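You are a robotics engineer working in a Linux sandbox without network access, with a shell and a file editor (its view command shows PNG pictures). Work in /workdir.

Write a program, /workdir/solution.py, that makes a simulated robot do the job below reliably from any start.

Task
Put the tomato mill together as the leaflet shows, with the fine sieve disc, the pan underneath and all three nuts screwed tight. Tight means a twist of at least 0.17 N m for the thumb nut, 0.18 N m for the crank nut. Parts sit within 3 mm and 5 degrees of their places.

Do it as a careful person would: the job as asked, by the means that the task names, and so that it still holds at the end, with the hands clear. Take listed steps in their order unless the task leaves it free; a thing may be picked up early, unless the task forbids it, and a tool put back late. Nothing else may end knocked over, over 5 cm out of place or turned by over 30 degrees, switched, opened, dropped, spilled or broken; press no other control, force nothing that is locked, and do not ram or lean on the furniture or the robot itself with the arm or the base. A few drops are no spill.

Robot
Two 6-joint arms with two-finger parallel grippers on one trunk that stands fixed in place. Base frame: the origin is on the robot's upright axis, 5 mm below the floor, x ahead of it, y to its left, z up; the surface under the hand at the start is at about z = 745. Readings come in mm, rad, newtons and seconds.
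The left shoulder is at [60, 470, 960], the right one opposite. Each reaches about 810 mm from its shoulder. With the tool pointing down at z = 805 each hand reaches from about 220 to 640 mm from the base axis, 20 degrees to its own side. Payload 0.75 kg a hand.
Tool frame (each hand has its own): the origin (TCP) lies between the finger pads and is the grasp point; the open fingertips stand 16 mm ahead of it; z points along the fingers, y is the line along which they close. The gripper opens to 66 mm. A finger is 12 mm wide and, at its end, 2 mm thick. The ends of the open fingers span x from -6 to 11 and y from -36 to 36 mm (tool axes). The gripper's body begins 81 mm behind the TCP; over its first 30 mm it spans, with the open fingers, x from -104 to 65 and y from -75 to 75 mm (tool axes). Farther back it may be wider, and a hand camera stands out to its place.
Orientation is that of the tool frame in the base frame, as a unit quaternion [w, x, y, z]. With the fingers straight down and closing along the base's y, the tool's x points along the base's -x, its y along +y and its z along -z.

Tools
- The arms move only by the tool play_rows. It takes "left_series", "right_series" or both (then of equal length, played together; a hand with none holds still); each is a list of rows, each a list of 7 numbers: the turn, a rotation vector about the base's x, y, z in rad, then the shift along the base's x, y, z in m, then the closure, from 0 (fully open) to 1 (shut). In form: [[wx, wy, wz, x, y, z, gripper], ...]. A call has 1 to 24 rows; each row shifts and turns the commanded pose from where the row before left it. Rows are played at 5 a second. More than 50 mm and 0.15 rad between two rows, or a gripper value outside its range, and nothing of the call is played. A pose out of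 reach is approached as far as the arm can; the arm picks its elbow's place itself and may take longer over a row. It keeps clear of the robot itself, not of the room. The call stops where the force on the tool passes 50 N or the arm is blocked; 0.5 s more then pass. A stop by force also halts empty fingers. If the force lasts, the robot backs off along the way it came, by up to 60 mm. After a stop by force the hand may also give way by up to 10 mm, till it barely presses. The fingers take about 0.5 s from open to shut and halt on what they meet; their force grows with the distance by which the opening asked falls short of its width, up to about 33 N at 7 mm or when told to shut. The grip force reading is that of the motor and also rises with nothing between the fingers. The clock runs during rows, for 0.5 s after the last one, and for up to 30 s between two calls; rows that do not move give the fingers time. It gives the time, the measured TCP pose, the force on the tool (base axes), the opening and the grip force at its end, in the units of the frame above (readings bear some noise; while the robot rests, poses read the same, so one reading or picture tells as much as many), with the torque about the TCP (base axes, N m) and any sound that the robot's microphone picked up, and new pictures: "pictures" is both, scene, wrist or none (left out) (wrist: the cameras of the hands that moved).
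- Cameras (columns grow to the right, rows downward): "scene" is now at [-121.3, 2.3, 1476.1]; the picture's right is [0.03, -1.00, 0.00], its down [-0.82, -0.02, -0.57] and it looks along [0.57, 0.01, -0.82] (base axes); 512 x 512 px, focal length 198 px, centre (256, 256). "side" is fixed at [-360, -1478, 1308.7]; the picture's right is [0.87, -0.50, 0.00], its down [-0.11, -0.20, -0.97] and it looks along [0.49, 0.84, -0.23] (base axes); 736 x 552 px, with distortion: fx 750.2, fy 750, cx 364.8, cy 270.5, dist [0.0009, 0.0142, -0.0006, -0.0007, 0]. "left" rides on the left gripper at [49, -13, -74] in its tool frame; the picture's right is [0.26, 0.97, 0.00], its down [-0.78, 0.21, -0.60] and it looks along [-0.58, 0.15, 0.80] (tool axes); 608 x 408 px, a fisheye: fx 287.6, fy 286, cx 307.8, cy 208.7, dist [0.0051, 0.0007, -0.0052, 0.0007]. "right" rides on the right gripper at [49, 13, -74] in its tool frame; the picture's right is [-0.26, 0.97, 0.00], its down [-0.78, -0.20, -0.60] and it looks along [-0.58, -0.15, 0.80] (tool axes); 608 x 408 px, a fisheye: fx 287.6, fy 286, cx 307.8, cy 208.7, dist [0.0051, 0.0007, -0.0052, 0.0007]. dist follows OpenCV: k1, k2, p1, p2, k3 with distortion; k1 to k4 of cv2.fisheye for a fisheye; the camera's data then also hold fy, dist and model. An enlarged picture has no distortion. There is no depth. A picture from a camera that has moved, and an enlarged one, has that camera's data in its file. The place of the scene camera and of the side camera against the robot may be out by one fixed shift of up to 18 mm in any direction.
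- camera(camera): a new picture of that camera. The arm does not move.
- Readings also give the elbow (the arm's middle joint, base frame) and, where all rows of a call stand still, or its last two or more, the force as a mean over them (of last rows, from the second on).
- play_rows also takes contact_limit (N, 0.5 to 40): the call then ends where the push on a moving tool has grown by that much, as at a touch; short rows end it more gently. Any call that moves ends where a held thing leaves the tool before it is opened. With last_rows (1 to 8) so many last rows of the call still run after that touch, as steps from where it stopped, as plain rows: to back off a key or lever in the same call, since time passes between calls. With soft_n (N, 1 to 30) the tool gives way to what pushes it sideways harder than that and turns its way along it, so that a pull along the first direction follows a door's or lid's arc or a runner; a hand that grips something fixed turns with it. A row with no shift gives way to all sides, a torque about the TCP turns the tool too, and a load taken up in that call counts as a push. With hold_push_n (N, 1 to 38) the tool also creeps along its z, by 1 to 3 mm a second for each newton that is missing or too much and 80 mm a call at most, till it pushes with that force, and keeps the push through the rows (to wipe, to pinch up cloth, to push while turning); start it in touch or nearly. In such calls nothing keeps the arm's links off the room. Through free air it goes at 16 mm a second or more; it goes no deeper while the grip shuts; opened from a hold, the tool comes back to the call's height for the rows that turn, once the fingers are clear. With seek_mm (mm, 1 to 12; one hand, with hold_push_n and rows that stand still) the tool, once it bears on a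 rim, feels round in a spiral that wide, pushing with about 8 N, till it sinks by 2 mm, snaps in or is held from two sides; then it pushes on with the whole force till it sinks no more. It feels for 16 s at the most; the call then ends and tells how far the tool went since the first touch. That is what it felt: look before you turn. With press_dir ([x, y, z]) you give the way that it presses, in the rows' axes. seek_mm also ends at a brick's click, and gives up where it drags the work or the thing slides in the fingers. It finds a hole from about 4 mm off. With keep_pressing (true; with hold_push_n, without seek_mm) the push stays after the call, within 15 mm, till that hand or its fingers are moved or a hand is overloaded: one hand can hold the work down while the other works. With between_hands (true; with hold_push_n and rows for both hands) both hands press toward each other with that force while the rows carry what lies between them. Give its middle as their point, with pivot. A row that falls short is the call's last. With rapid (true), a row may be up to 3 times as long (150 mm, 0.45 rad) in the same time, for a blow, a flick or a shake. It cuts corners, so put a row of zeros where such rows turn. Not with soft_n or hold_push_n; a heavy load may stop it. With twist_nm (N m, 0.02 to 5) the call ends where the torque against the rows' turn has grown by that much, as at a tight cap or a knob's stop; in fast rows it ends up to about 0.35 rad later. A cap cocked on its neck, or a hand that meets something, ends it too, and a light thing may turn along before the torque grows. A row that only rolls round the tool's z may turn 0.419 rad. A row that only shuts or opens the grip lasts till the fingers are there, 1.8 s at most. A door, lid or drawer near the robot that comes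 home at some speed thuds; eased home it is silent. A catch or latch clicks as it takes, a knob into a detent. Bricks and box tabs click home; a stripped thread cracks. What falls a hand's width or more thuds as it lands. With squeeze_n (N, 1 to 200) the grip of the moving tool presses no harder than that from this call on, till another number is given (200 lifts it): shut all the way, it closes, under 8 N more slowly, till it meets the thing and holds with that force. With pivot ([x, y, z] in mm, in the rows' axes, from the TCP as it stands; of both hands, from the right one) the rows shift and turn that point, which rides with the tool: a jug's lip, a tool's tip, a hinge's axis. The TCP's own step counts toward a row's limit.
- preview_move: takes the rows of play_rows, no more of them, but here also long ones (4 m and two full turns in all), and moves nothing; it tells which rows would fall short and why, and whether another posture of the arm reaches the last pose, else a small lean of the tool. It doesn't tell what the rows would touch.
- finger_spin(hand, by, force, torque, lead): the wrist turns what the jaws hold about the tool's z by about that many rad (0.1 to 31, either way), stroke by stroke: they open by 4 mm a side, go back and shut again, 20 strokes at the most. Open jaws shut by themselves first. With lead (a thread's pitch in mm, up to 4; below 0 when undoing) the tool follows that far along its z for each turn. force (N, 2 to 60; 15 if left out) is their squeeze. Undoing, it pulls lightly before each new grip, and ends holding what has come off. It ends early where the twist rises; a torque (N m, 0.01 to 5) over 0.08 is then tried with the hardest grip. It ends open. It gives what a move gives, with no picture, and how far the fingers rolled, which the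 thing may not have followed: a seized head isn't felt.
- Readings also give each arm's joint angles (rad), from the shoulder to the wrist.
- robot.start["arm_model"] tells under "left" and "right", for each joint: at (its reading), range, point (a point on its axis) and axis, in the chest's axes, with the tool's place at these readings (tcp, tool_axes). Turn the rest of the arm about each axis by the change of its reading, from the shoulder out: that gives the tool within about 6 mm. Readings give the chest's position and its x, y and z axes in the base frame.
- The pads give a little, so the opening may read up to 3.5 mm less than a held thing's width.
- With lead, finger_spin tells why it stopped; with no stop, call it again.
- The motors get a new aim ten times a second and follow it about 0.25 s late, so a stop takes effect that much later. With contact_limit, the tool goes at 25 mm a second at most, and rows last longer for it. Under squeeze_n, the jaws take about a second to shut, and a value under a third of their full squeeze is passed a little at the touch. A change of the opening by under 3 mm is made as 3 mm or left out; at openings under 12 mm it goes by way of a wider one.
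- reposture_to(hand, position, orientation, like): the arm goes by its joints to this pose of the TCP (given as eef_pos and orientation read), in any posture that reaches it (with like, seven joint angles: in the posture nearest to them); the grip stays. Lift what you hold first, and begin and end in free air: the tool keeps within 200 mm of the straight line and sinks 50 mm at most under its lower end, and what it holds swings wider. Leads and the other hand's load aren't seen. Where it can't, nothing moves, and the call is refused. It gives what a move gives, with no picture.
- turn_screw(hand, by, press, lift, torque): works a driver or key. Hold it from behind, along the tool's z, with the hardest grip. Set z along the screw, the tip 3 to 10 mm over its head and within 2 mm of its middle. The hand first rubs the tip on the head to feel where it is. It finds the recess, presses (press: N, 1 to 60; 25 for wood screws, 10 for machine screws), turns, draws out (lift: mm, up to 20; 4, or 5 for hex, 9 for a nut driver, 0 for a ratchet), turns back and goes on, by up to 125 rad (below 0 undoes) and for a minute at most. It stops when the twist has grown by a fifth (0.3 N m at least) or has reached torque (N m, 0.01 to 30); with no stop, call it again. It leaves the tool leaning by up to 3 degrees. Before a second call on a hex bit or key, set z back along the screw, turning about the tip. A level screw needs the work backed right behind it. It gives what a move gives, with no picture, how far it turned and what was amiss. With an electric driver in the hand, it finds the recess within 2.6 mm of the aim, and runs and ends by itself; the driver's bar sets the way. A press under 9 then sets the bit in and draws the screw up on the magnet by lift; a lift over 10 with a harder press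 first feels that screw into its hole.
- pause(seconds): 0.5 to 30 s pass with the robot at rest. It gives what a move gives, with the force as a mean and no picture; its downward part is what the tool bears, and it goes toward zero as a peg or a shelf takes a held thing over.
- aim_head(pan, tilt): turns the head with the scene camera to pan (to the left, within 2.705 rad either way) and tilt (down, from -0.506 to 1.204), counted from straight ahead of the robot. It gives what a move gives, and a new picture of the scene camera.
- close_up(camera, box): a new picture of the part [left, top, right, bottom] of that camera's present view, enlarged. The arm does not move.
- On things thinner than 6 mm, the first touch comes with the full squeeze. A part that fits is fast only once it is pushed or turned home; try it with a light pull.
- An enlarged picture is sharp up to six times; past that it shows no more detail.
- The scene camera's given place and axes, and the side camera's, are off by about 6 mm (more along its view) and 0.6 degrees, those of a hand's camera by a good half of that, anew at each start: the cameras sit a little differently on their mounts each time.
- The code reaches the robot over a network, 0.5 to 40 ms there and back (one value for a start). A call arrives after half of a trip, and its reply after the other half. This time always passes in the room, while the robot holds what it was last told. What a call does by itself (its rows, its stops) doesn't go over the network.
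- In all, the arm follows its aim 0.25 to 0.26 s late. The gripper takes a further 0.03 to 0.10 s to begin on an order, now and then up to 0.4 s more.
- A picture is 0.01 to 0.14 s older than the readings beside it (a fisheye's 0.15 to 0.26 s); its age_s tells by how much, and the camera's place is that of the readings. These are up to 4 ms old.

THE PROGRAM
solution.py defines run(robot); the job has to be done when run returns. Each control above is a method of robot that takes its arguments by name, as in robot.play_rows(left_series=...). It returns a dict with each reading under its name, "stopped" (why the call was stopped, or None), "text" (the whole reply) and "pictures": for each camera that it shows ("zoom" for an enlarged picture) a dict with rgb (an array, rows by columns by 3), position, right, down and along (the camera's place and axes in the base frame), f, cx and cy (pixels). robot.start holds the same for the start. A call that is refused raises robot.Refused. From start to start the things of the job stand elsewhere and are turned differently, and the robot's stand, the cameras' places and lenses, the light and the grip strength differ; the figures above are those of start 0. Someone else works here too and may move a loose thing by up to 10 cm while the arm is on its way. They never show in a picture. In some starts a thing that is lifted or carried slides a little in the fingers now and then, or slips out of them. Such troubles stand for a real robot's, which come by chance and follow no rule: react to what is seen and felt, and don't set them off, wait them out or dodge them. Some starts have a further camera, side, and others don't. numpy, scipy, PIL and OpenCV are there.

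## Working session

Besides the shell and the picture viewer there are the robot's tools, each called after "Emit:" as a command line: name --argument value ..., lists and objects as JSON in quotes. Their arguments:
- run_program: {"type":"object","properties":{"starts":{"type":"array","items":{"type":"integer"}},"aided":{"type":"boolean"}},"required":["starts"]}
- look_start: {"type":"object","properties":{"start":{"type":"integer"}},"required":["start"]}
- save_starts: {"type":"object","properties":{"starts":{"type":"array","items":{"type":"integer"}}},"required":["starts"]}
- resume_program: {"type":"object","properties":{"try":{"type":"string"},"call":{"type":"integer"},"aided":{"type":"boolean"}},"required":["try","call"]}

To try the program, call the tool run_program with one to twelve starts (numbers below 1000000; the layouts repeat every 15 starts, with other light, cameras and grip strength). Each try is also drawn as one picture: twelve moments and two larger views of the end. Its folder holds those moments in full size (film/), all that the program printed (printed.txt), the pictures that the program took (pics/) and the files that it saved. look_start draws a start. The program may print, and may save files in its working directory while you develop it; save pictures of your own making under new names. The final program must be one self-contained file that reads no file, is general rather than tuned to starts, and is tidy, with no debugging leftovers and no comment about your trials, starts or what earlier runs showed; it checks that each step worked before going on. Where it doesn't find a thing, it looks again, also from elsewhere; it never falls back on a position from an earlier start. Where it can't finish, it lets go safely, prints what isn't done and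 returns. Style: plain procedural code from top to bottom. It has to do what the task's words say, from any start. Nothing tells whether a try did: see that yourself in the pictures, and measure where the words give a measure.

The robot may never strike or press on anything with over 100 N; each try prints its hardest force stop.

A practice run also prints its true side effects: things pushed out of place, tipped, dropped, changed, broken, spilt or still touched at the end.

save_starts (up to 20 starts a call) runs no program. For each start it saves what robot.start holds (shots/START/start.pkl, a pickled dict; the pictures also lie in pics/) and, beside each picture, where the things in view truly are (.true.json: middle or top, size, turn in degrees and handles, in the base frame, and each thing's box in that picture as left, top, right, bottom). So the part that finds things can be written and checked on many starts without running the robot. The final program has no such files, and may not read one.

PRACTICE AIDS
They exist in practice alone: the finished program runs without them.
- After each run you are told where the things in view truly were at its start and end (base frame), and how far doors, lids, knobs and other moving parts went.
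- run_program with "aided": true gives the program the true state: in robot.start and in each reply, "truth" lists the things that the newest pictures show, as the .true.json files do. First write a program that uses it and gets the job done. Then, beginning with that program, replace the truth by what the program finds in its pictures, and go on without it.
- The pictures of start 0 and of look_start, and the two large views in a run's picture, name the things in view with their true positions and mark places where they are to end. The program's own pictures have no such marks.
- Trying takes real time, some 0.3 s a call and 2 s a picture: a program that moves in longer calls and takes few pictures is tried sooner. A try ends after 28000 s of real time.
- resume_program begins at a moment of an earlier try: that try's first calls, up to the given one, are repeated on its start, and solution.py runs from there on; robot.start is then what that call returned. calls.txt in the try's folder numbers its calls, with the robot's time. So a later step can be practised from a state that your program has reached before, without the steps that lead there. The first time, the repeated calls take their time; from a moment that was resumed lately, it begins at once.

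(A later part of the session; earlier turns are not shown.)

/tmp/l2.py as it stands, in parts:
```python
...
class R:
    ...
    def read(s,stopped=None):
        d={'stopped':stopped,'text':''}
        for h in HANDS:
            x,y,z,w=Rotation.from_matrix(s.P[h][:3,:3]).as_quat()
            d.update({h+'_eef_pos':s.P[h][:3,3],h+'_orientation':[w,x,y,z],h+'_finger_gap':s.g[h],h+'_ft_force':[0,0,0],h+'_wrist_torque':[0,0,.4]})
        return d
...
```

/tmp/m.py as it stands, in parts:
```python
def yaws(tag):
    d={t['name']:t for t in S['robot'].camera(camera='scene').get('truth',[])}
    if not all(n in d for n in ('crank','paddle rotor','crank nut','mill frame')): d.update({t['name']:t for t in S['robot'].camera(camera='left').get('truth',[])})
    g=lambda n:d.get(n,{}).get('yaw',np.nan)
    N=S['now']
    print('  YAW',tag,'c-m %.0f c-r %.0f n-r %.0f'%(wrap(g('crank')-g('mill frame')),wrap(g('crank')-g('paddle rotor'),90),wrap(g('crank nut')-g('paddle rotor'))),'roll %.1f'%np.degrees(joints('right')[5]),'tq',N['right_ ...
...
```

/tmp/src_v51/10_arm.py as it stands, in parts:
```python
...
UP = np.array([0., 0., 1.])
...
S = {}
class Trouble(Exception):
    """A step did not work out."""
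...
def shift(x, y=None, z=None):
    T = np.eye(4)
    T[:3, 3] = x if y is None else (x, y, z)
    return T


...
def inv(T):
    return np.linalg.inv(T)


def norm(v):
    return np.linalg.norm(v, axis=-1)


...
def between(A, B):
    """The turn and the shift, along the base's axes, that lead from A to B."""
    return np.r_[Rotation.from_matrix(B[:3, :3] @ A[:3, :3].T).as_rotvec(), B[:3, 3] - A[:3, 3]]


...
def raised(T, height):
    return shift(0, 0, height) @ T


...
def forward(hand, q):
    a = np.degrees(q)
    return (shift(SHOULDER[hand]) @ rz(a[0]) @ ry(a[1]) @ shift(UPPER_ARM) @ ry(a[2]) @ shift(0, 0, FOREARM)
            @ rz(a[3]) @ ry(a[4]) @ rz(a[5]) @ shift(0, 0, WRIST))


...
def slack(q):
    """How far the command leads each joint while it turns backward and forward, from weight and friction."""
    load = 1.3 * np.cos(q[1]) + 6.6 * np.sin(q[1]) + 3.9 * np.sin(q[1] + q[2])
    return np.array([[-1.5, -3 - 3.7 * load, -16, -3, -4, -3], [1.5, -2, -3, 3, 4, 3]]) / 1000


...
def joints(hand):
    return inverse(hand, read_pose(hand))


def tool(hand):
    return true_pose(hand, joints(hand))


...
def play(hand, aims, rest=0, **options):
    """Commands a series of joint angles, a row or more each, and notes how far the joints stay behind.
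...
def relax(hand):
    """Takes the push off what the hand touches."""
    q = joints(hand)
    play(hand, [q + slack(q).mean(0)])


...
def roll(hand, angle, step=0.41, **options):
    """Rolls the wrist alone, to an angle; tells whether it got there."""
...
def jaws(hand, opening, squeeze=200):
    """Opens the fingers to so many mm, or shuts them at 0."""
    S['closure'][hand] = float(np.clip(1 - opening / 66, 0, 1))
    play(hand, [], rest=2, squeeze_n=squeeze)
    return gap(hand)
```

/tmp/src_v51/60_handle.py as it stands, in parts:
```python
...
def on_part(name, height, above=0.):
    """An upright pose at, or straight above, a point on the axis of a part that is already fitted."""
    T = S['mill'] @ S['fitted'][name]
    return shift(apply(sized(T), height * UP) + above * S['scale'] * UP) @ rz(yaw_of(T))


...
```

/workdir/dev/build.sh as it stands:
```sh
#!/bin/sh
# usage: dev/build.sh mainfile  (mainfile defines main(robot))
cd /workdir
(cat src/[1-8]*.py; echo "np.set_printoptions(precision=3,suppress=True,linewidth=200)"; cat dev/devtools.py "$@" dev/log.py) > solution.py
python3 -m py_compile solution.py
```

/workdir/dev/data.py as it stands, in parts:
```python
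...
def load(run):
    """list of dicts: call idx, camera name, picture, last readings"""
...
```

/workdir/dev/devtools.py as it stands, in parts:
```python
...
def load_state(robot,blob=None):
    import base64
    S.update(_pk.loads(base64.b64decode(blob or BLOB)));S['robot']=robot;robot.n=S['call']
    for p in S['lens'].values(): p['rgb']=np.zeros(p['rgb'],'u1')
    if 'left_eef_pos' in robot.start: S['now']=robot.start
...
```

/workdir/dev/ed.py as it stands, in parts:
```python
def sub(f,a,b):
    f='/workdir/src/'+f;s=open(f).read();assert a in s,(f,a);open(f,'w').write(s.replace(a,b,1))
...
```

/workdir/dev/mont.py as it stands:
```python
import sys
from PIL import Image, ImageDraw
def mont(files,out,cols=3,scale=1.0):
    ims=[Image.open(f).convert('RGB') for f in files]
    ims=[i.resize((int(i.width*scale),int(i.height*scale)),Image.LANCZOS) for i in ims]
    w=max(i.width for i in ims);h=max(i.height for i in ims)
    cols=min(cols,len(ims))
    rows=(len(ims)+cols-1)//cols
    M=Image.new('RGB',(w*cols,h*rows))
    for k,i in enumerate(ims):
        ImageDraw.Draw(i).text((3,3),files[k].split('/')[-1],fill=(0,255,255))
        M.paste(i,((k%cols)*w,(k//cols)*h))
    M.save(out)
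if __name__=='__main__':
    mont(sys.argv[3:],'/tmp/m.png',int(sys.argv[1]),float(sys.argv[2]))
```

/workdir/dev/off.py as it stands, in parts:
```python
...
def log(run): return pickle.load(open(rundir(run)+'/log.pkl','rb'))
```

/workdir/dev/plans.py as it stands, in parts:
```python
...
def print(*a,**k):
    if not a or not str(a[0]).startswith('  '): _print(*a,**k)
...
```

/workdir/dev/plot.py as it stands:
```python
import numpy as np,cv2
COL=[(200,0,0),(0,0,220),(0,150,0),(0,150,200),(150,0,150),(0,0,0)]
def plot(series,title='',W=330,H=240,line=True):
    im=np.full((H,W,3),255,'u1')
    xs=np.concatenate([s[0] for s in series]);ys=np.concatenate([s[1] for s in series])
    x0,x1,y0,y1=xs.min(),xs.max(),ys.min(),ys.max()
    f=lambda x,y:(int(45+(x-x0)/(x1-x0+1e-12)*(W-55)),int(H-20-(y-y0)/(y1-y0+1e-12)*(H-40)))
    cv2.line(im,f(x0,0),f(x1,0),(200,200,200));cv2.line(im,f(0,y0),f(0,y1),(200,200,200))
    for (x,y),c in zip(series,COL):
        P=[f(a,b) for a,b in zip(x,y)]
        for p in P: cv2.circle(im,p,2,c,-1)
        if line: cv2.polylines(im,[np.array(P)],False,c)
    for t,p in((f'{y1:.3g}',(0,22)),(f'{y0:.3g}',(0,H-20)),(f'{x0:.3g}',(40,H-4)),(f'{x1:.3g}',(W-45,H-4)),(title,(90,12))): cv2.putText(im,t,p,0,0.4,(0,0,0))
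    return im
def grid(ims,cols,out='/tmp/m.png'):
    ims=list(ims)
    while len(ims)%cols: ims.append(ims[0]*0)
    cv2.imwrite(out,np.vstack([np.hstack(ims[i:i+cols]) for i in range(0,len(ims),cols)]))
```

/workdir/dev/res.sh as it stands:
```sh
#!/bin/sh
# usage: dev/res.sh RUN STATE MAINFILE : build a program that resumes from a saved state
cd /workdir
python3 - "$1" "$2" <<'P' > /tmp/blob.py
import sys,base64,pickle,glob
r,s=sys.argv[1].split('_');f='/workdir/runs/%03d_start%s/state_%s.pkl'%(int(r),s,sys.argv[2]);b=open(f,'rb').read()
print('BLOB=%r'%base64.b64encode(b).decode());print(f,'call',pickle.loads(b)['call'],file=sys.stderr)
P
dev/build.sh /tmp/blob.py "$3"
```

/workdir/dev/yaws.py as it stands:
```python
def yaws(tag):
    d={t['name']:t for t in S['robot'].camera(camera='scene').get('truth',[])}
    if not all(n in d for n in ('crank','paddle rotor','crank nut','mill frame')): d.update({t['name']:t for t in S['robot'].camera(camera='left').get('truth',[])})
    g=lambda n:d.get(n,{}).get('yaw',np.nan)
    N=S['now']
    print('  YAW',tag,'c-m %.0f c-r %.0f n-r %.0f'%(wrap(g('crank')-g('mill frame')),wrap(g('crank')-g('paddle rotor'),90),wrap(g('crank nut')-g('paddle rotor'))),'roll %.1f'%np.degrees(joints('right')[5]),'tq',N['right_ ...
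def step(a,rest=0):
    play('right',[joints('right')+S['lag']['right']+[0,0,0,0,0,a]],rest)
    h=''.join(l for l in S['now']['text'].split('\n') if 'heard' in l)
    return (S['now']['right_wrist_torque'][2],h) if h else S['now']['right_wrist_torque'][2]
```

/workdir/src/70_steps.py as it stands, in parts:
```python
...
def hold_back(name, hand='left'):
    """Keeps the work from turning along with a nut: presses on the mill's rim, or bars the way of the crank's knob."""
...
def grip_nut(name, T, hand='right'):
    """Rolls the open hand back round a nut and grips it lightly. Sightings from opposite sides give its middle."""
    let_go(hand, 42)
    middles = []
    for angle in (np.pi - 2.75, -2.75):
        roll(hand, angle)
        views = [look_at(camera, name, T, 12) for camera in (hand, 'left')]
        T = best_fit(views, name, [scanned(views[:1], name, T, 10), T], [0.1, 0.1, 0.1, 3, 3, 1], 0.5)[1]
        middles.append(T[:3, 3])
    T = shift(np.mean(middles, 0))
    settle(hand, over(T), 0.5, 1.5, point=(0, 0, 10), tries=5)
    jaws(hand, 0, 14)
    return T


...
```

```bash
cd /workdir && grep -v "see " runs/056_start57/out.txt | cut -c1-300 | sed 's/ FL .*FR/ FR/'
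```

```text
1158   left 5.7 24.8 26.0
1172   left 5.3 24.6 26.2
1189   left 4.0 24.8 26.2
1206   left 3.0 24.6 26.0
1218   left 2.3 25.0 26.0
1235   left 1.8 24.6 26.0
1254   left 1.4 25.0 26.0
1255   YAW seated c-m -6 c-r 5 n-r 174 roll -158.2 tq -0.05 tilt [0, 0] FR [5.2, 10.3, -0.8] 26.0 25.0
1267   YAW undone c-m -2 c-r 2 n-r -125 roll -68.1 tq -0.07 tilt [1, 1] FR [0.8, 0.3, 2.8] 23.1 24.6
1270   YAW fwd 23 0.41 0 -0.9 c-m -5 c-r 5 n-r -135 roll -52.1 tq 0.06 tilt [1, 1] FR [-0.2, -1.4, -2.8] 23.1 24.6
1272   YAW fwd 23 0.41 0 -0.6 c-m -6 c-r 5 n-r -151 roll -34.8 tq 0.07 tilt [1, 1] FR [-3.9, -8.1, 1.1] 23.1 24.6
1274   YAW fwd 23 0.41 0 0.0 c-m -8 c-r 5 n-r 178 roll -1.4 tq 0.19 tilt [0, 0] FR [-5.3, -8.5, 0.4] 23.3 24.6
1276   YAW closed c-m -9 c-r 5 n-r 178 roll -0.9 tq 0.23 tilt [0, 0] FR [-5.1, -10.3, -1.6] 23.3 24.6
1279   YAW undone c-m -3 c-r -5 n-r -130 roll -68.6 tq -0.06 tilt [1, 1] FR [3.3, 5.9, 2.1] 23.1 24.6
1282   YAW fwd 50 0.41 0 -0.9 c-m -11 c-r -4 n-r -137 roll -52.6 tq 0.02 tilt [1, 1] FR [1.9, 3.6, -0.1] 50.2 24.6
1284   YAW fwd 50 0.41 0 -0.6 c-m -18 c-r 5 n-r -138 roll -35.4 tq 0.05 tilt [0, 1] FR [0.8, 1.0, 0.9] 50.2 24.6
1286   YAW fwd 50 0.41 0 0.0 c-m -19 c-r 5 n-r -172 roll -0.8 tq 0.03 tilt [1, 1] FR [-4.4, -8.4, -0.3] 50.2 24.6
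1288   YAW closed c-m -11 c-r 5 n-r -180 roll -0.7 tq 0.07 tilt [0, 0] FR [-4.2, -10.7, -1.0] 23.3 24.6
1291   YAW undone c-m -3 c-r -5 n-r -130 roll -68.7 tq -0.04 tilt [1, 1] FR [2.1, 3.4, 1.5] 23.3 24.6
1294   YAW fwd 50 0.1 0 -0.9 c-m -18 c-r -4 n-r -130 roll -52.5 tq 0.03 tilt [0, 1] FR [0.7, 0.7, 1.1] 50.4 24.6
1296   YAW fwd 50 0.1 0 -0.6 c-m -19 c-r 5 n-r -137 roll -35.1 tq 0.06 tilt [0, 0] FR [1.7, 2.5, 0.4] 50.4 24.6
1298   YAW fwd 50 0.1 0 0.0 c-m -20 c-r 5 n-r -171 roll -0.7 tq 0.0 tilt [0, 0] FR [0.4, 0.4, 0.9] 50.4 24.6
1300   YAW closed c-m -11 c-r 5 n-r -179 roll -0.6 tq 0.02 tilt [0, 0] FR [0.5, -0.5, -0.7] 23.3 24.6
1303   YAW undone c-m -3 c-r -5 n-r -129 roll -68.5 tq -0.05 tilt [1, 1] FR [2.6, 5.6, 3.3] 23.3 24.6
1306   YAW pressed c-m -2 c-r -4 n-r -124 roll -68.7 tq -0.11 tilt [0, 1] FR [-3.8, -6.9, 25.3] 23.3 24.6
1308   YAW fwd 23 0.41 1 -0.9 c-m -2 c-r -4 n-r -140 roll -52.4 tq -0.07 tilt [0, 1] FR [-1.9, -3.0, 25.2] 23.3 24.4
1310   YAW fwd 23 0.41 1 -0.6 c-m -2 c-r -4 n-r -157 roll -35.3 tq -0.07 tilt [0, 0] FR [-5.2, -11.0, 21.6] 23.3 24.1
1312   YAW fwd 23 0.41 1 0.0 c-m -4 c-r -5 n-r 170 roll -1.0 tq -0.03 tilt [0, 0] FR [-3.0, -6.8, 22.0] 23.3 24.1
1314   YAW closed c-m -4 c-r -5 n-r 170 roll -0.9 tq 0.0 tilt [0, 0] FR [-2.8, -6.4, 22.6] 23.3 23.9
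1323   YAW undone c-m -1 c-r -5 n-r -126 roll -68.4 tq -0.17 tilt [0, 0] FR [2.3, 3.8, 7.3] 23.3 24.4
1326   YAW pressed c-m 0 c-r -4 n-r -126 roll -68.5 tq -0.1 tilt [0, 1] FR [0.0, -0.3, 24.5] 50.4 24.6
1328   YAW fwd 50 0.1 1 -0.9 c-m 0 c-r -4 n-r -141 roll -52.3 tq -0.01 tilt [0, 0] FR [-2.4, -3.3, 20.4] 50.4 23.9
1330   YAW fwd 50 0.1 1 -0.6 c-m 0 c-r -4 n-r -157 roll -34.9 tq -0.03 tilt [0, 0] FR [1.9, 2.5, 21.7] 50.4 23.9
1332   YAW fwd 50 0.1 1 0.0 c-m -5 c-r -4 n-r 174 roll -0.5 tq 0.11 tilt [0, 0] FR [-4.2, -8.1, 17.0] 50.4 23.9
1334   YAW closed c-m -4 c-r -3 n-r 174 roll -0.4 tq 0.01 tilt [0, 0] FR [-4.7, -8.0, 16.6] 23.5 23.9
1344 real 464 cpu 5
```

```bash
cd /workdir; sed -n '/^def slack/,/^def [a-z_]*(/p' src/10_arm.py; sed -n '/^def send/,/^def [a-z_]*(/p' src/10_arm.py; sed -n '/^def lower/,/^def [a-z_]*(/p' src/*.py; sed -n '/^def settle/,/^def [a-z_]*(/p' src/*.py; cat dev/off.py | head -20; sed -n '/^def forward/,/^def [a-z_]*(/p' src/10_arm.py;  sed -n '/^def joints(/,/^def [a-z_]*(/p' src/10_arm.py
```

```text
def slack(q):
    """How far the command leads each joint while it turns backward and forward, from weight and friction."""
    load = 1.3 * np.cos(q[1]) + 6.6 * np.sin(q[1]) + 3.9 * np.sin(q[1] + q[2])
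    return np.array([[-1.5, -3 - 3.7 * load, -16, -3, -4, -3], [1.5, -2, -3, 3, 4, 3]]) / 1000


def read_pose(hand):
def send(hand, rows, **options):
    try:
        S['now'] = S['robot'].play_rows(**{hand + '_series': rows}, **options)
    except S['robot'].Refused as refusal:
        raise Trouble('the %s arm refused to move: %s' % (hand, refusal))
    return S['now']['stopped'] or 'out of reach' * ('out of reach' in S['now']['text'])


def play(hand, aims, rest=0, **options):
def lower(hand, seat):
    """Lowers the held part straight onto its seat, with a light push; where it catches, rubs it round a little.
    Gives its height over the seat."""
    weights = 1 / np.r_[np.radians([0.8, 0.8, 0.3]), 0.4, 0.4, 1]
    lowest, stalls, rubs = np.inf, 0, 0
    while True:
        error = between(tool(hand) @ S['held'][hand], seat)
        height, J = -error[5], jacobian(hand, S['held'][hand][:3, 3])
        trace(np.degrees(error[:3]).round(1), error[3:].round(1), S['now'][hand + '_ft_force'], stalls)  # DEV
        stalls += 1
        if height < lowest - (1.8 if rubs else 0.9):
            if rubs and lowest > 4:
                see_held(hand)
                seat = shift(*np.clip(-error[3:5], -2, 2), 0) @ seat
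            lowest, stalls, rubs = height, 0, 0
        if norm(error[3:5]) > 7 or rubs > 3 or stalls > 12:
            print('  caught', round(height, 1), error[3:5].round(1), stalls)  # DEV
            return max(height, norm(error[3:5]))
        if height < -3 or (height < 1.2 and stalls > 1) or (height < 2.8 and rubs):
            print('  lowered', round(height, 1), error[3:5].round(1), stalls)  # DEV
            return height
        if stalls > 2 and bears_down(hand):
            rubs += 1
            if rubs == 1: print('  rub at', round(height, 1))  # DEV
            aim, arm = joints(hand) + S['lag'][hand], {'crank': 25, 'bar': 120}.get(S['holding'][hand], np.inf)
            offsets = circle(0.6 + 1.1 * rubs, 0, count=12)
            steps = np.c_[0 * offsets[:, :2], offsets[np.arange(13) * 3 % 12, 1] / arm, offsets]
            play(hand, [aim + correction(J, step, weights) for step in steps] + [aim])
        else:
            sink = -1.4 * inv(J)[:, 5] * ([0, 1, 1, 0, 0, 0] if stalls else 1) * (not stalls or not bears_down(hand))
            nudge(hand, sink + 0.7 * correction(J, error * [1, 1, 1, 1, 1, 0], weights))


def insert(hand, seat, height, within):
def settle(hand, goal, within=0.7, height=1.2, tilt=0.8, point=(0, 0, 0), tries=7):
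    """Trims the tool onto the goal."""
    weights = 1 / np.r_[np.radians([tilt, tilt, tilt / 2]), within, within, height]
    for attempt in range(tries):
        error = between(tool(hand) @ shift(point), goal @ shift(point))
        if max(norm(part) for part in np.split(error * weights, [3, 5])) < 1:
            break
        J = jacobian(hand, point)
        change = correction(J, error, weights)
        if norm((error - J @ change) * weights) > 0.8 and attempt < tries - 2:
            move(hand, goal, speed=3)
        else:
            nudge(hand, 0.7 * change)


def roll(hand, angle, step=0.41, **options):
import glob,pickle,sys,json
sys.path.insert(0,'/workdir/dev')
for _f in sorted(glob.glob('/workdir/src/[1-8]*.py')): exec(compile(open(_f).read(),_f,'exec'))
from plot import plot,grid
np.set_printoptions(precision=2,suppress=True,linewidth=170)
def rundir(run): return run if '/' in run else glob.glob('/workdir/runs/%03d_start%s'%(int(run.split('_')[0]),run.split('_')[1]))[0]
def views(run,state='end',load=True,keep=True):
    run=rundir(run)
    S.update(pickle.load(open(run+'/state_%s.pkl'%state,'rb')))
    V=pickle.load(open(run+'/views.pkl','rb'))
    files=sorted(glob.glob(run+'/pics/*_zoom.png'),key=lambda f:int(f.split('/')[-1].split('_')[0]))
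    own=sorted(glob.glob(run+'/v_*.jpg'))
    if own: files=own
    for v,f in zip(V,files):
        v['file']=f
        if not keep or v['call']<52: v['place']=camera_place(v['camera'],v['given'])
        if load: v['rgb']=cv2.imread(f)[...,::-1].copy()
    if len(files)!=len(V): print('files',len(files),'views',len(V))
    return V
def ps(T):
def forward(hand, q):
    a = np.degrees(q)
    return (shift(SHOULDER[hand]) @ rz(a[0]) @ ry(a[1]) @ shift(UPPER_ARM) @ ry(a[2]) @ shift(0, 0, FOREARM)
            @ rz(a[3]) @ ry(a[4]) @ rz(a[5]) @ shift(0, 0, WRIST))


def inverse(hand, T):
def joints(hand):
    return inverse(hand, read_pose(hand))


def tool(hand):
```

```bash
cd /workdir && cat > /tmp/k.py <<'E'
exec(open('dev/off.py').read())
S.update(pickle.load(open('runs/056_start57/state_end.pkl','rb')))
L=pickle.load(open('runs/056_start57/log.pkl','rb'))
def Jr(q):
    T=forward('right',q); return np.array([between(T,forward('right',q+1e-5*e))/1e-5 for e in np.eye(6)]).T
X=[];Y=[]
prev=None
for i,(n,kw,r) in enumerate(L):
    if 'right_eef_pos' not in r: continue
    S['now']=r; q=joints('right'); J=Jr(q)
    tau=J.T@np.r_[r['right_wrist_torque'],np.array(r['right_ft_force'])/1000]
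    if prev is not None and 'right_series' in kw:
        rows=np.array(kw['right_series']); tw=np.r_[rows[:,:3].sum(0),rows[:,3:6].sum(0)*1000]
        if norm(tw[:3])<0.15 and norm(tw[3:])<45 and not r['stopped']:
            dl=inv(J)@tw-(q-prev[0]); X.append(dl); Y.append(-(tau-prev[1]))
            if tw[5]<-20: print(i,'dlag',dl*1000,'dtau',Y[-1],'dq',(q-prev[0])*1000,'dpos',np.array(r['right_eef_pos'])-prev[2])
    if 160<i<196 and n=='play_rows': print('   ',i,r['right_eef_pos'],r['right_ft_force'],r['right_wrist_torque'],r['right_finger_gap'])
    prev=(q,tau,np.array(r['right_eef_pos']))
X=np.array(X);Y=np.array(Y)
print('K',(X*Y).sum(0)/(X*X).sum(0)); print('q',q,'J z',J[5]); print(slack(q)*1000)
E
python3 /tmp/k.py; sed -n '/^def bears_down/,/^def [a-z_]*(/p' src/*.py
```

```text
    161 [292.8, -56.7, 943.2] [0.5, -0.7, -0.1] [-0.07, 0.05, 0.03] 24.6
    162 [292.7, -56.9, 943.2] [2.6, 5.6, 3.3] [-0.29, 0.14, -0.05] 24.6
    164 [292.7, -56.9, 943.2] [2.9, 6.0, 4.2] [-0.3, 0.18, -0.05] 24.6
165 dlag [  0.08  45.13  28.25  -3.78 -22.91   4.6 ] dtau [ 0.29  9.55  2.21  0.18 -2.97 -0.04] dq [ -0.99 -12.6   35.44   2.64 -55.    -3.84] dpos [ 0.5  1.7 -4.4]
    165 [293.2, -55.2, 938.8] [-3.8, -6.9, 25.3] [-0.43, 0.39, -0.11] 24.6
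    167 [293.7, -54.7, 938.5] [-1.9, -3.0, 25.2] [-0.3, 0.47, -0.07] 24.4
    169 [294.1, -54.6, 938.4] [-5.2, -11.0, 21.6] [-0.23, 0.38, -0.07] 24.1
    171 [294.9, -54.7, 937.7] [-3.0, -6.8, 22.0] [-0.22, 0.23, -0.03] 24.1
    173 [294.9, -54.7, 937.7] [-2.8, -6.4, 22.6] [-0.28, 0.24, 0.0] 23.9
    175 [294.7, -54.5, 937.6] [-0.3, 1.0, 2.9] [0.32, 0.17, -0.05] 23.9
    176 [295.7, -54.9, 937.8] [0.7, -0.3, -2.4] [0.15, 0.01, -0.02] 35.9
    177 [295.6, -54.7, 937.8] [1.1, 3.2, 0.7] [-0.31, 0.07, -0.03] 42.0
    178 [294.2, -57.4, 946.8] [-5.8, -11.3, -2.5] [0.22, -0.21, 0.08] 42.0
    179 [294.2, -57.5, 942.8] [0.3, 1.3, 3.2] [-0.26, 0.01, 0.02] 42.0
    180 [293.7, -57.6, 942.4] [1.1, 2.6, 5.0] [-0.15, -0.04, -0.04] 24.4
    181 [293.7, -57.6, 942.4] [0.9, 2.6, 6.0] [-0.15, -0.02, -0.02] 24.4
    182 [294.9, -57.9, 942.6] [2.3, 3.8, 7.3] [-0.14, 0.32, -0.17] 24.4
    184 [294.9, -57.9, 942.6] [1.6, 5.5, 8.0] [-0.07, 0.25, -0.1] 24.4
185 dlag [ -0.33  24.07  28.88   0.63 -21.69   2.06] dtau [ 0.7   7.48  3.07  0.46 -1.37  0.03] dq [ -0.17  -6.87  25.76  -1.43 -52.89   2.45] dpos [ 1.8  3.4 -4.2]
    185 [296.7, -54.5, 938.4] [0.0, -0.3, 24.5] [-0.31, 0.5, -0.1] 24.6
    187 [296.0, -54.3, 936.0] [-2.4, -3.3, 20.4] [0.21, 0.2, -0.01] 23.9
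    189 [295.8, -54.5, 934.4] [1.9, 2.5, 21.7] [-0.2, 0.42, -0.03] 23.9
    191 [295.4, -54.1, 933.7] [-4.2, -8.1, 17.0] [0.42, 0.1, 0.11] 23.9
    193 [295.3, -54.0, 933.7] [-4.7, -8.0, 16.6] [0.43, 0.15, 0.01] 23.9
    195 [295.1, -53.9, 933.5] [-0.2, -2.0, 0.6] [0.34, -0.14, 0.06] 23.9
K [  4.12 195.79 183.02  16.43  27.1    1.52]
q [ 1.1   0.45  1.32 -0.11  1.39 -0.01] J z [   0.   -474.27 -289.43  -21.59    4.71    0.  ]
[[ -1.5  -32.14 -16.    -3.    -4.    -3.  ]
 [  1.5   -2.    -3.     3.     4.     3.  ]]
def bears_down(hand):
    """Whether the hand pushes on something below it, by more than the joints' friction makes out."""
    return S['now'][hand + '_ft_force'][2] > 7


# ---------------------------------------------------------------- moving

def send(hand, rows, **options):
```

```bash
cd /workdir && cat > dev/creep.py <<'E'
def main(robot):
    load_state(robot)
    name,seat,hand='crank nut',lambda:on_part('crank',6,5.5),'right'
    T=shift(tool('right')[:3,3]-19*UP)
    global lead_knob
    lead_knob=lambda *a: jaws('left',50)
    hold_back(name)
    for F,sq in ((8,25),(5,14),(5,25),(3,14),(2,14),(5,25),(5,25)):
        T=grip_nut(name,T); left=(T-seat())[2,3]
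        if sq>14: jaws(hand,0,sq)
        jaws('left',23); jaws('left',50)
        yaws('before'); p0=tool(hand)[:3,3]
        q=joints(hand); lead=S['lag'][hand].copy(); lead[1:3]=slack(q)[1,1:3]+F*np.array([0.002,0.003])
        play(hand,[q+lead]); yaws('pressed'); p1=tool(hand)[:3,3]
        ok=roll(hand,2.8,0.3 if left>2.2 else 0.12,twist_nm=0.08)
        yaws('F %s sq %s left %.1f ok %s'%(F,sq,left,ok)); print('  moved',(p1-p0).round(1),(tool(hand)[:3,3]-p0).round(1),end=' ')
        relax(hand); print((tool(hand)[:3,3]-p0).round(1))
        T=raised(T,-0.9)
        if not ok: break
E
cat dev/yaws.py dev/creep.py > /tmp/m.py; sh dev/res.sh 51_57 set9 /tmp/m.py
```

```text
/workdir/runs/051_start57/state_set9.pkl call 1140
```

Emit:
resume_program --try "051_start57" --call 1140 --aided true

```text
start 57: the program crashed; ended at 1525 s after 10 calls; force stops 0; side effects: none; picture: runs/057_start57/film.png
truly, at the start (base frame, mm): mill frame middle [637.0, 63.0, 833.0], turned -92.0 degrees; catch pan middle [625.0, 417.0, 780.0], turned -94.0 degrees; fine sieve disc middle [526.0, 277.0, 767.0], turned -94.0 degrees; paddle rotor middle [614.0, -142.0, 814.0], turned -92.0 degrees; coil spring middle [634.0, -280.0, 775.0], turned -92.0 degrees; cross bar middle [509.0, -192.0, 771.0], turned -92.0 degrees; crank middle [586.0, -239.0, 777.0], turned -92.0 degrees; thumb nut middle [448.0, -116.0, 764.0], turned -92.0 degrees; thumb nut middle [446.0, -185.0, 764.0], turned -92.0 degrees; crank nut middle [443.0, -258.0, 766.0], turned -92.0 degrees; crank board middle [544.0, -193.0, 762.0], turned -92.0 degrees; pan board middle [604.0, 345.0, 753.0], turned -94.0 degrees
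truly, at the end (base frame, mm): mill frame middle [287.0, -59.0, 833.0], turned 170.0 degrees; catch pan middle [294.0, -22.0, 779.0], turned 170.0 degrees; fine sieve disc middle [287.0, -60.0, 835.0], turned -137.0 degrees; paddle rotor middle [287.0, -60.0, 882.0], turned 168.0 degrees; coil spring middle [286.0, -59.0, 881.0], turned -167.0 degrees; cross bar middle [286.0, -60.0, 903.0], turned 170.0 degrees; crank middle [293.0, -30.0, 930.0], turned 168.0 degrees; thumb nut middle [376.0, -74.0, 914.0], turned -78.0 degrees; thumb nut middle [198.0, -43.0, 914.0], turned -42.0 degrees; crank nut middle [287.0, -60.0, 937.0], turned -50.0 degrees; crank board middle [545.0, -193.0, 762.0], turned -92.0 degrees
real 19 cpu 1
Traceback (most recent call last):
  File "solution.py", line 1913, in run
    main(R)
    ~~~~^^^
  File "solution.py", line 1877, in main
    T=grip_nut(name,T); left=(T-seat())[2,3]
  File "solution.py", line 1684, in grip_nut
    T = best_fit(views, name, [scanned(views[:1], name, T, 10), T], [0.1, 0.1, 0.1, 3, 3, 1], 0.5)[1]
        ~~~~~~~~^^^^^^^^^^^^^^^^^^^^^^^^^^^^^^^^^^^^^^^^^^^^^^^^^^^^^^^^^^^^^^^^^^^^^^^^^^^^^^^^^^
  File "solution.py", line 1046, in best_fit
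    raise Trouble('the %s is not where it was expected' % name)
<run_path>.Trouble: the crank nut is not where it was expected
```

```bash
cd /workdir && grep -v "see " runs/057_start57/out.txt | cut -c1-300 | sed 's/ FL .*FR/ FR/'
```

```text
1150 real 19 cpu 1
```

```bash
cd /workdir && cat runs/057_start57/out.txt | cut -c1-200; for r in 052 053 054 055 056; do grep "see crank nut" runs/${r}_start57/out.txt | head -2 | cut -c1-120; done; python3 - <<'E'
import glob,re,numpy as np
for d in sorted(glob.glob('/workdir/runs/051_start*')):
    o=open(d+'/out.txt').read()
    print(d[-11:],[(n,np.round(np.percentile([max(float(a),float(b)) for a,b in re.findall(r'see %s \[\d+, \d+\] (\S+) (\S+) \['%n,o)],[0,10,50]),2).tolist()) for n in ('thumb nut','crank nut')])
E
python3 dev/mont.py 4 0.45 runs/057_start57/v_000.jpg runs/057_start57/v_001.jpg runs/056_start57/v_000.jpg runs/056_start57/v_001.jpg
```

```text
1150   see crank nut [0, 1] 0.49 0.45 [2.0 -2.5 181.3 yaw 99.5 tilt -0.0 0.0]
1150 real 19 cpu 1
1153   see crank nut [0, 1] 0.52 0.58 [0.8 -0.4 181.7 yaw 99.5 tilt -0.0 0.0]
1156   see crank nut [2, 3] 0.58 0.56 [0.5 0.6 181.8 yaw 99.5 tilt -0.0 0.0]
1152   see crank nut [0, 1] 0.52 0.56 [1.9 -2.4 181.2 yaw 99.5 tilt -0.0 0.0]
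1155   see crank nut [2, 3] 0.61 0.60 [-0.3 0.4 181.9 yaw 99.5 tilt -0.0 0.0]
1152   see crank nut [0, 1] 0.47 0.58 [1.5 -2.1 180.7 yaw 99.5 tilt -0.0 0.0]
1155   see crank nut [2, 3] 0.63 0.63 [-0.1 0.2 181.6 yaw 99.5 tilt -0.0 0.0]
1156   see crank nut [0, 1] 0.54 0.45 [2.0 -2.6 181.3 yaw 99.5 tilt -0.0 0.0]
1159   see crank nut [2, 3] 0.53 0.58 [0.7 -0.4 181.6 yaw 99.5 tilt -0.1 0.0]
1152   see crank nut [0, 1] 0.59 0.61 [1.9 -1.8 180.7 yaw 99.5 tilt -0.0 0.0]
1155   see crank nut [2, 3] 0.60 0.63 [0.1 0.2 181.7 yaw 99.5 tilt -0.0 0.0]
051_start33 [('thumb nut', [0.63, 0.73, 0.81]), ('crank nut', [0.6, 0.64, 0.73])]
051_start47 [('thumb nut', [0.76, 0.82, 0.88]), ('crank nut', [0.61, 0.63, 0.78])]
051_start49 [('thumb nut', [0.56, 0.75, 0.86]), ('crank nut', [0.62, 0.64, 0.74])]
051_start53 [('thumb nut', [0.58, 0.67, 0.84]), ('crank nut', [0.64, 0.66, 0.68])]
051_start54 [('thumb nut', [0.65, 0.72, 0.86]), ('crank nut', [0.63, 0.7, 0.83])]
051_start55 [('thumb nut', [0.66, 0.74, 0.9]), ('crank nut', [0.69, 0.72, 0.76])]
051_start56 [('thumb nut', [0.67, 0.75, 0.87]), ('crank nut', [0.58, 0.74, 0.86])]
051_start57 [('thumb nut', [0.43, 0.78, 0.84]), ('crank nut', [0.55, 0.57, 0.62])]
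051_start60 [('thumb nut', [0.68, 0.71, 0.84]), ('crank nut', [0.62, 0.67, 0.76])]
051_start61 [('thumb nut', [0.7, 0.74, 0.86]), ('crank nut', [0.63, 0.66, 0.76])]
051_start62 [('thumb nut', [0.72, 0.77, 0.86]), ('crank nut', [0.62, 0.66, 0.7])]
051_start65 [('thumb nut', [0.41, 0.72, 0.82]), ('crank nut', [0.69, 0.71, 0.8])]
```

View /tmp/m.png

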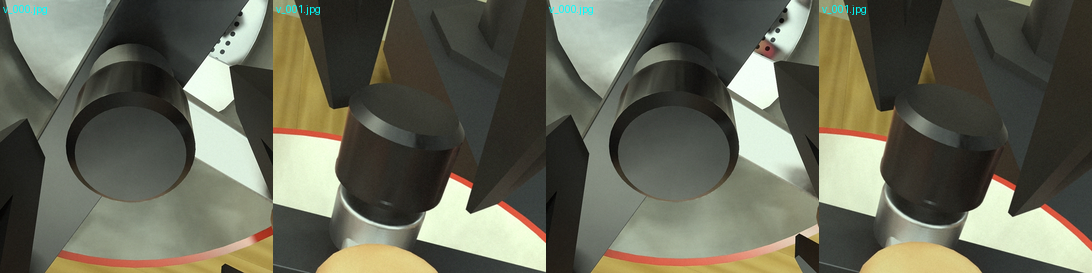

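```bash
cd /workdir && cat > /tmp/ed5.py <<'E'
exec(open('dev/ed.py').read())
sub('70_steps.py',"""    middles = []
""","""    middles, least = [], 0.42 if name == 'crank nut' else 0.5
""")
sub('70_steps.py',"[0.1, 0.1, 0.1, 3, 3, 1], 0.5)[1]","[0.1, 0.1, 0.1, 3, 3, 1], least)[1]")
sub('70_steps.py',"""    jaws(hand, 0, 14)
    return T
""","""    if jaws(hand, 0, 14) < 18:
        raise Trouble('the fingers missed the %s' % name)
    return T
""")
E
python3 /tmp/ed5.py; sh dev/res.sh 51_57 set9 /tmp/m.py; for s in 57 65; do grep -B4 -A3 "thumb nut is not where" runs/051_start$s/out.txt | cut -c1-130; done
```

```text
879   see thumb nut [216, 217] 0.87 0.87 [10.2 92.1 158.7 yaw 96.0 tilt 0.0 0.0]
885   left 0.4 23.7 65.9
894   see thumb nut [218, 219] 0.67 0.45 [383.6 -65.3 907.2 yaw 0.0 tilt -0.0 0.0]
897   see thumb nut [220, 221] 0.43 0.32 [-1.4 90.2 159.5 yaw 96.0 tilt 0.0 -0.0]
897 Trying again, as the thumb nut is not where it was expected.
915   search frame [(0.52, [317, -59], 0), (0.05, [281, -30], 0), (0.01, [240, -183], 0)]
915   see frame [222] 0.22 [308.2 -56.0 747.5 yaw -95.9 tilt 0.0 0.0]
915   see frame [222] 0.81 [317.6 -58.9 747.9 yaw -79.3 tilt 0.0 -0.0]
943   see thumb nut [230, 231] 0.82 0.83 [1.5 93.1 160.4 yaw 94.7 tilt 0.0 -0.1]
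949   left 0.5 23.5 66.0
958   see thumb nut [232, 233] 0.84 0.84 [1.3 90.9 158.9 yaw 94.7 tilt 0.0 -0.1]
961   see thumb nut [234, 235] 0.41 0.38 [-0.5 90.4 159.8 yaw 94.7 tilt 0.0 -0.1]
961 Trying again, as the thumb nut is not where it was expected.
979   search frame [(0.4, [299, -58], 0), (0.09, [325, -69], 0), (0.02, [230, -38], 0)]
979   see frame [236] 0.45 [296.7 -59.2 739.1 yaw -95.7 tilt 0.1 0.0]
979   see frame [236] 0.80 [297.4 -59.5 738.5 yaw -106.5 tilt 0.0 0.0]
--
1025   see thumb nut [254, 255] 0.85 0.85 [-0.3 91.6 159.9 yaw 106.7 tilt 0.1 -0.0]
1031   left 0.4 24.0 66.0
1087   TIGHTEN [0.17, 0.17, 0.2, 0.16, 0.13, 0.14, 0.11, 0.06, 0.11, 0.12, 0.08, 0.07, 0.09, 0.06, 0.02, 0.06, 0.04, 0.1, 0.08, 0.
1093   see thumb nut [256, 257] 0.43 0.24 [-11.6 96.2 160.0 yaw 106.7 tilt 0.1 -0.0]
1093 Trying again, as the thumb nut is not where it was expected.
1110   search frame [(0.56, [307, -52], 0), (0.07, [330, -61], 0), (0.04, [288, -166], 0)]
1110   see frame [258] 0.73 [307.7 -52.7 738.5 yaw -99.4 tilt 0.0 0.1]
1110   see frame [258] 0.83 [307.8 -52.6 738.5 yaw -99.2 tilt 0.0 0.0]/workdir/runs/051_start57/state_set9.pkl call 1140
```

Emit:
resume_program --try "051_start57" --call 1140 --aided true

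```text
start 57: the program ran to its end; ended at 1644 s after 133 calls; force stops 0; side effects: mill knob is still touched; picture: runs/058_start57/film.png
truly, at the start (base frame, mm): mill frame middle [637.0, 63.0, 833.0], turned -92.0 degrees; catch pan middle [625.0, 417.0, 780.0], turned -94.0 degrees; fine sieve disc middle [526.0, 277.0, 767.0], turned -94.0 degrees; paddle rotor middle [614.0, -142.0, 814.0], turned -92.0 degrees; coil spring middle [634.0, -280.0, 775.0], turned -92.0 degrees; cross bar middle [509.0, -192.0, 771.0], turned -92.0 degrees; crank middle [586.0, -239.0, 777.0], turned -92.0 degrees; thumb nut middle [448.0, -116.0, 764.0], turned -92.0 degrees; thumb nut middle [446.0, -185.0, 764.0], turned -92.0 degrees; crank nut middle [443.0, -258.0, 766.0], turned -92.0 degrees; crank board middle [544.0, -193.0, 762.0], turned -92.0 degrees; pan board middle [604.0, 345.0, 753.0], turned -94.0 degrees
truly, at the end (base frame, mm): mill frame middle [287.0, -59.0, 833.0], turned 170.0 degrees; catch pan middle [294.0, -22.0, 779.0], turned 170.0 degrees; fine sieve disc middle [286.0, -60.0, 835.0], turned -138.0 degrees; paddle rotor middle [286.0, -60.0, 882.0], turned 153.0 degrees; coil spring middle [286.0, -59.0, 881.0], turned 178.0 degrees; cross bar middle [286.0, -60.0, 903.0], turned 170.0 degrees; crank middle [298.0, -33.0, 931.0], turned 155.0 degrees; thumb nut middle [376.0, -74.0, 914.0], turned -78.0 degrees; thumb nut middle [198.0, -43.0, 914.0], turned -42.0 degrees; crank nut middle [286.0, -60.0, 932.0], turned -35.0 degrees; crank board middle [545.0, -193.0, 762.0], turned -92.0 degrees
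[-1.  -0.6 -0.5]
[-2.6  0.4 -1.9]
[-0.6 -0.4 -1.3]
[-1.3  0.2 -1.2]
[ 0.1  0.3 -1.6]
[-1.4 -0.2 -0.9]
real 252 cpu 4
```

```bash
cd /workdir && grep -v "see " runs/058_start57/out.txt | cut -c1-300 | sed 's/ FL .*FR/ FR/'
```

```text
1163   YAW before c-m -2 c-r 0 n-r 142 roll -157.5 tq 0.04 tilt [0, 4] FR [-0.4, -0.2, -0.8] 50.0 24.6
1165   YAW pressed c-m -2 c-r 0 n-r 142 roll -157.6 tq -0.12 tilt [0, 3] FR [4.8, 9.6, 18.6] 50.0 24.6
1167   YAW F 8 sq 25 left 6.0 ok True c-m -2 c-r 0 n-r -175 roll 159.8 tq -0.02 tilt [1, 3] FR [3.0, 2.4, 17.3] 50.0 24.6
1167   moved [-0.2 -0.8  0.3] [-1.1 -0.8 -0.5] 1168 [-1.  -0.6 -0.5]
1184   YAW before c-m -2 c-r 0 n-r -175 roll -157.0 tq 0.0 tilt [1, 3] FR [1.6, 1.3, -0.1] 50.0 24.6
1186   YAW pressed c-m -2 c-r 0 n-r -175 roll -157.0 tq -0.07 tilt [0, 3] FR [5.7, 10.7, 15.7] 50.0 24.6
1188   YAW F 5 sq 14 left 4.9 ok True c-m -2 c-r 0 n-r -132 roll 159.7 tq -0.02 tilt [1, 3] FR [-0.9, -0.4, 9.6] 50.0 24.6
1188   moved [-0.8 -0.2 -0.5] [-2.5  0.1 -1.8] 1189 [-2.6  0.4 -1.9]
1204   YAW before c-m -2 c-r 0 n-r -132 roll -157.8 tq -0.03 tilt [0, 4] FR [2.2, 5.7, -0.3] 50.0 24.6
1206   YAW pressed c-m -2 c-r 0 n-r -132 roll -157.9 tq -0.08 tilt [0, 3] FR [5.7, 11.7, 14.8] 50.0 24.6
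1208   YAW F 5 sq 25 left 4.1 ok True c-m -3 c-r 0 n-r -89 roll 160.0 tq 0.0 tilt [0, 4] FR [-0.4, -0.2, 11.5] 50.0 24.6
1208   moved [-0.3 -0.9 -0.1] [-0.5 -0.6 -1.2] 1209 [-0.6 -0.4 -1.3]
1224   YAW before c-m -2 c-r 0 n-r -89 roll -157.2 tq 0.01 tilt [1, 4] FR [-2.1, -5.6, 0.1] 50.0 24.6
1226   YAW pressed c-m -2 c-r 0 n-r -89 roll -157.1 tq 0.03 tilt [1, 3] FR [-0.9, 0.2, 7.9] 50.0 24.6
1228   YAW F 3 sq 14 left 3.5 ok True c-m -3 c-r 0 n-r -45 roll 160.1 tq 0.03 tilt [0, 4] FR [-1.7, -4.5, 6.9] 50.0 24.6
1228   moved [ 0.1 -0.1 -0. ] [-1.2  0.1 -1.1] 1229 [-1.3  0.2 -1.2]
1243   YAW before c-m -2 c-r 0 n-r -46 roll -157.6 tq 0.0 tilt [0, 4] FR [-4.7, -9.7, -0.4] 50.0 25.0
1245   YAW pressed c-m -2 c-r 0 n-r -46 roll -157.8 tq -0.01 tilt [0, 4] FR [3.7, 7.6, 14.0] 50.0 25.0
1247   YAW F 2 sq 14 left 2.7 ok True c-m -7 c-r 0 n-r 1 roll 160.0 tq 0.06 tilt [0, 2] FR [0.3, 1.1, 6.7] 50.0 25.0
1247   moved [ 0.8  1.2 -0. ] [ 0.1  0.4 -1.5] 1248 [ 0.1  0.3 -1.6]
1267   YAW before c-m -4 c-r 2 n-r 0 roll -156.6 tq 0.01 tilt [0, 2] FR [3.9, 8.9, 1.8] 50.0 24.4
1269   YAW pressed c-m -4 c-r 2 n-r 0 roll -156.6 tq -0.04 tilt [0, 1] FR [5.2, 10.2, 15.8] 50.0 24.4
1272   YAW F 5 sq 25 left 1.7 ok False c-m -15 c-r 2 n-r 172 roll 45.5 tq 0.02 tilt [0, 0] FR [-1.4, -0.4, 0.0] 50.0 24.1
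1272   moved [-0.7 -0.7  0.1] [-1.4 -0.2 -0.9] 1273 [-1.4 -0.2 -0.9]
1273 real 252 cpu 4
```

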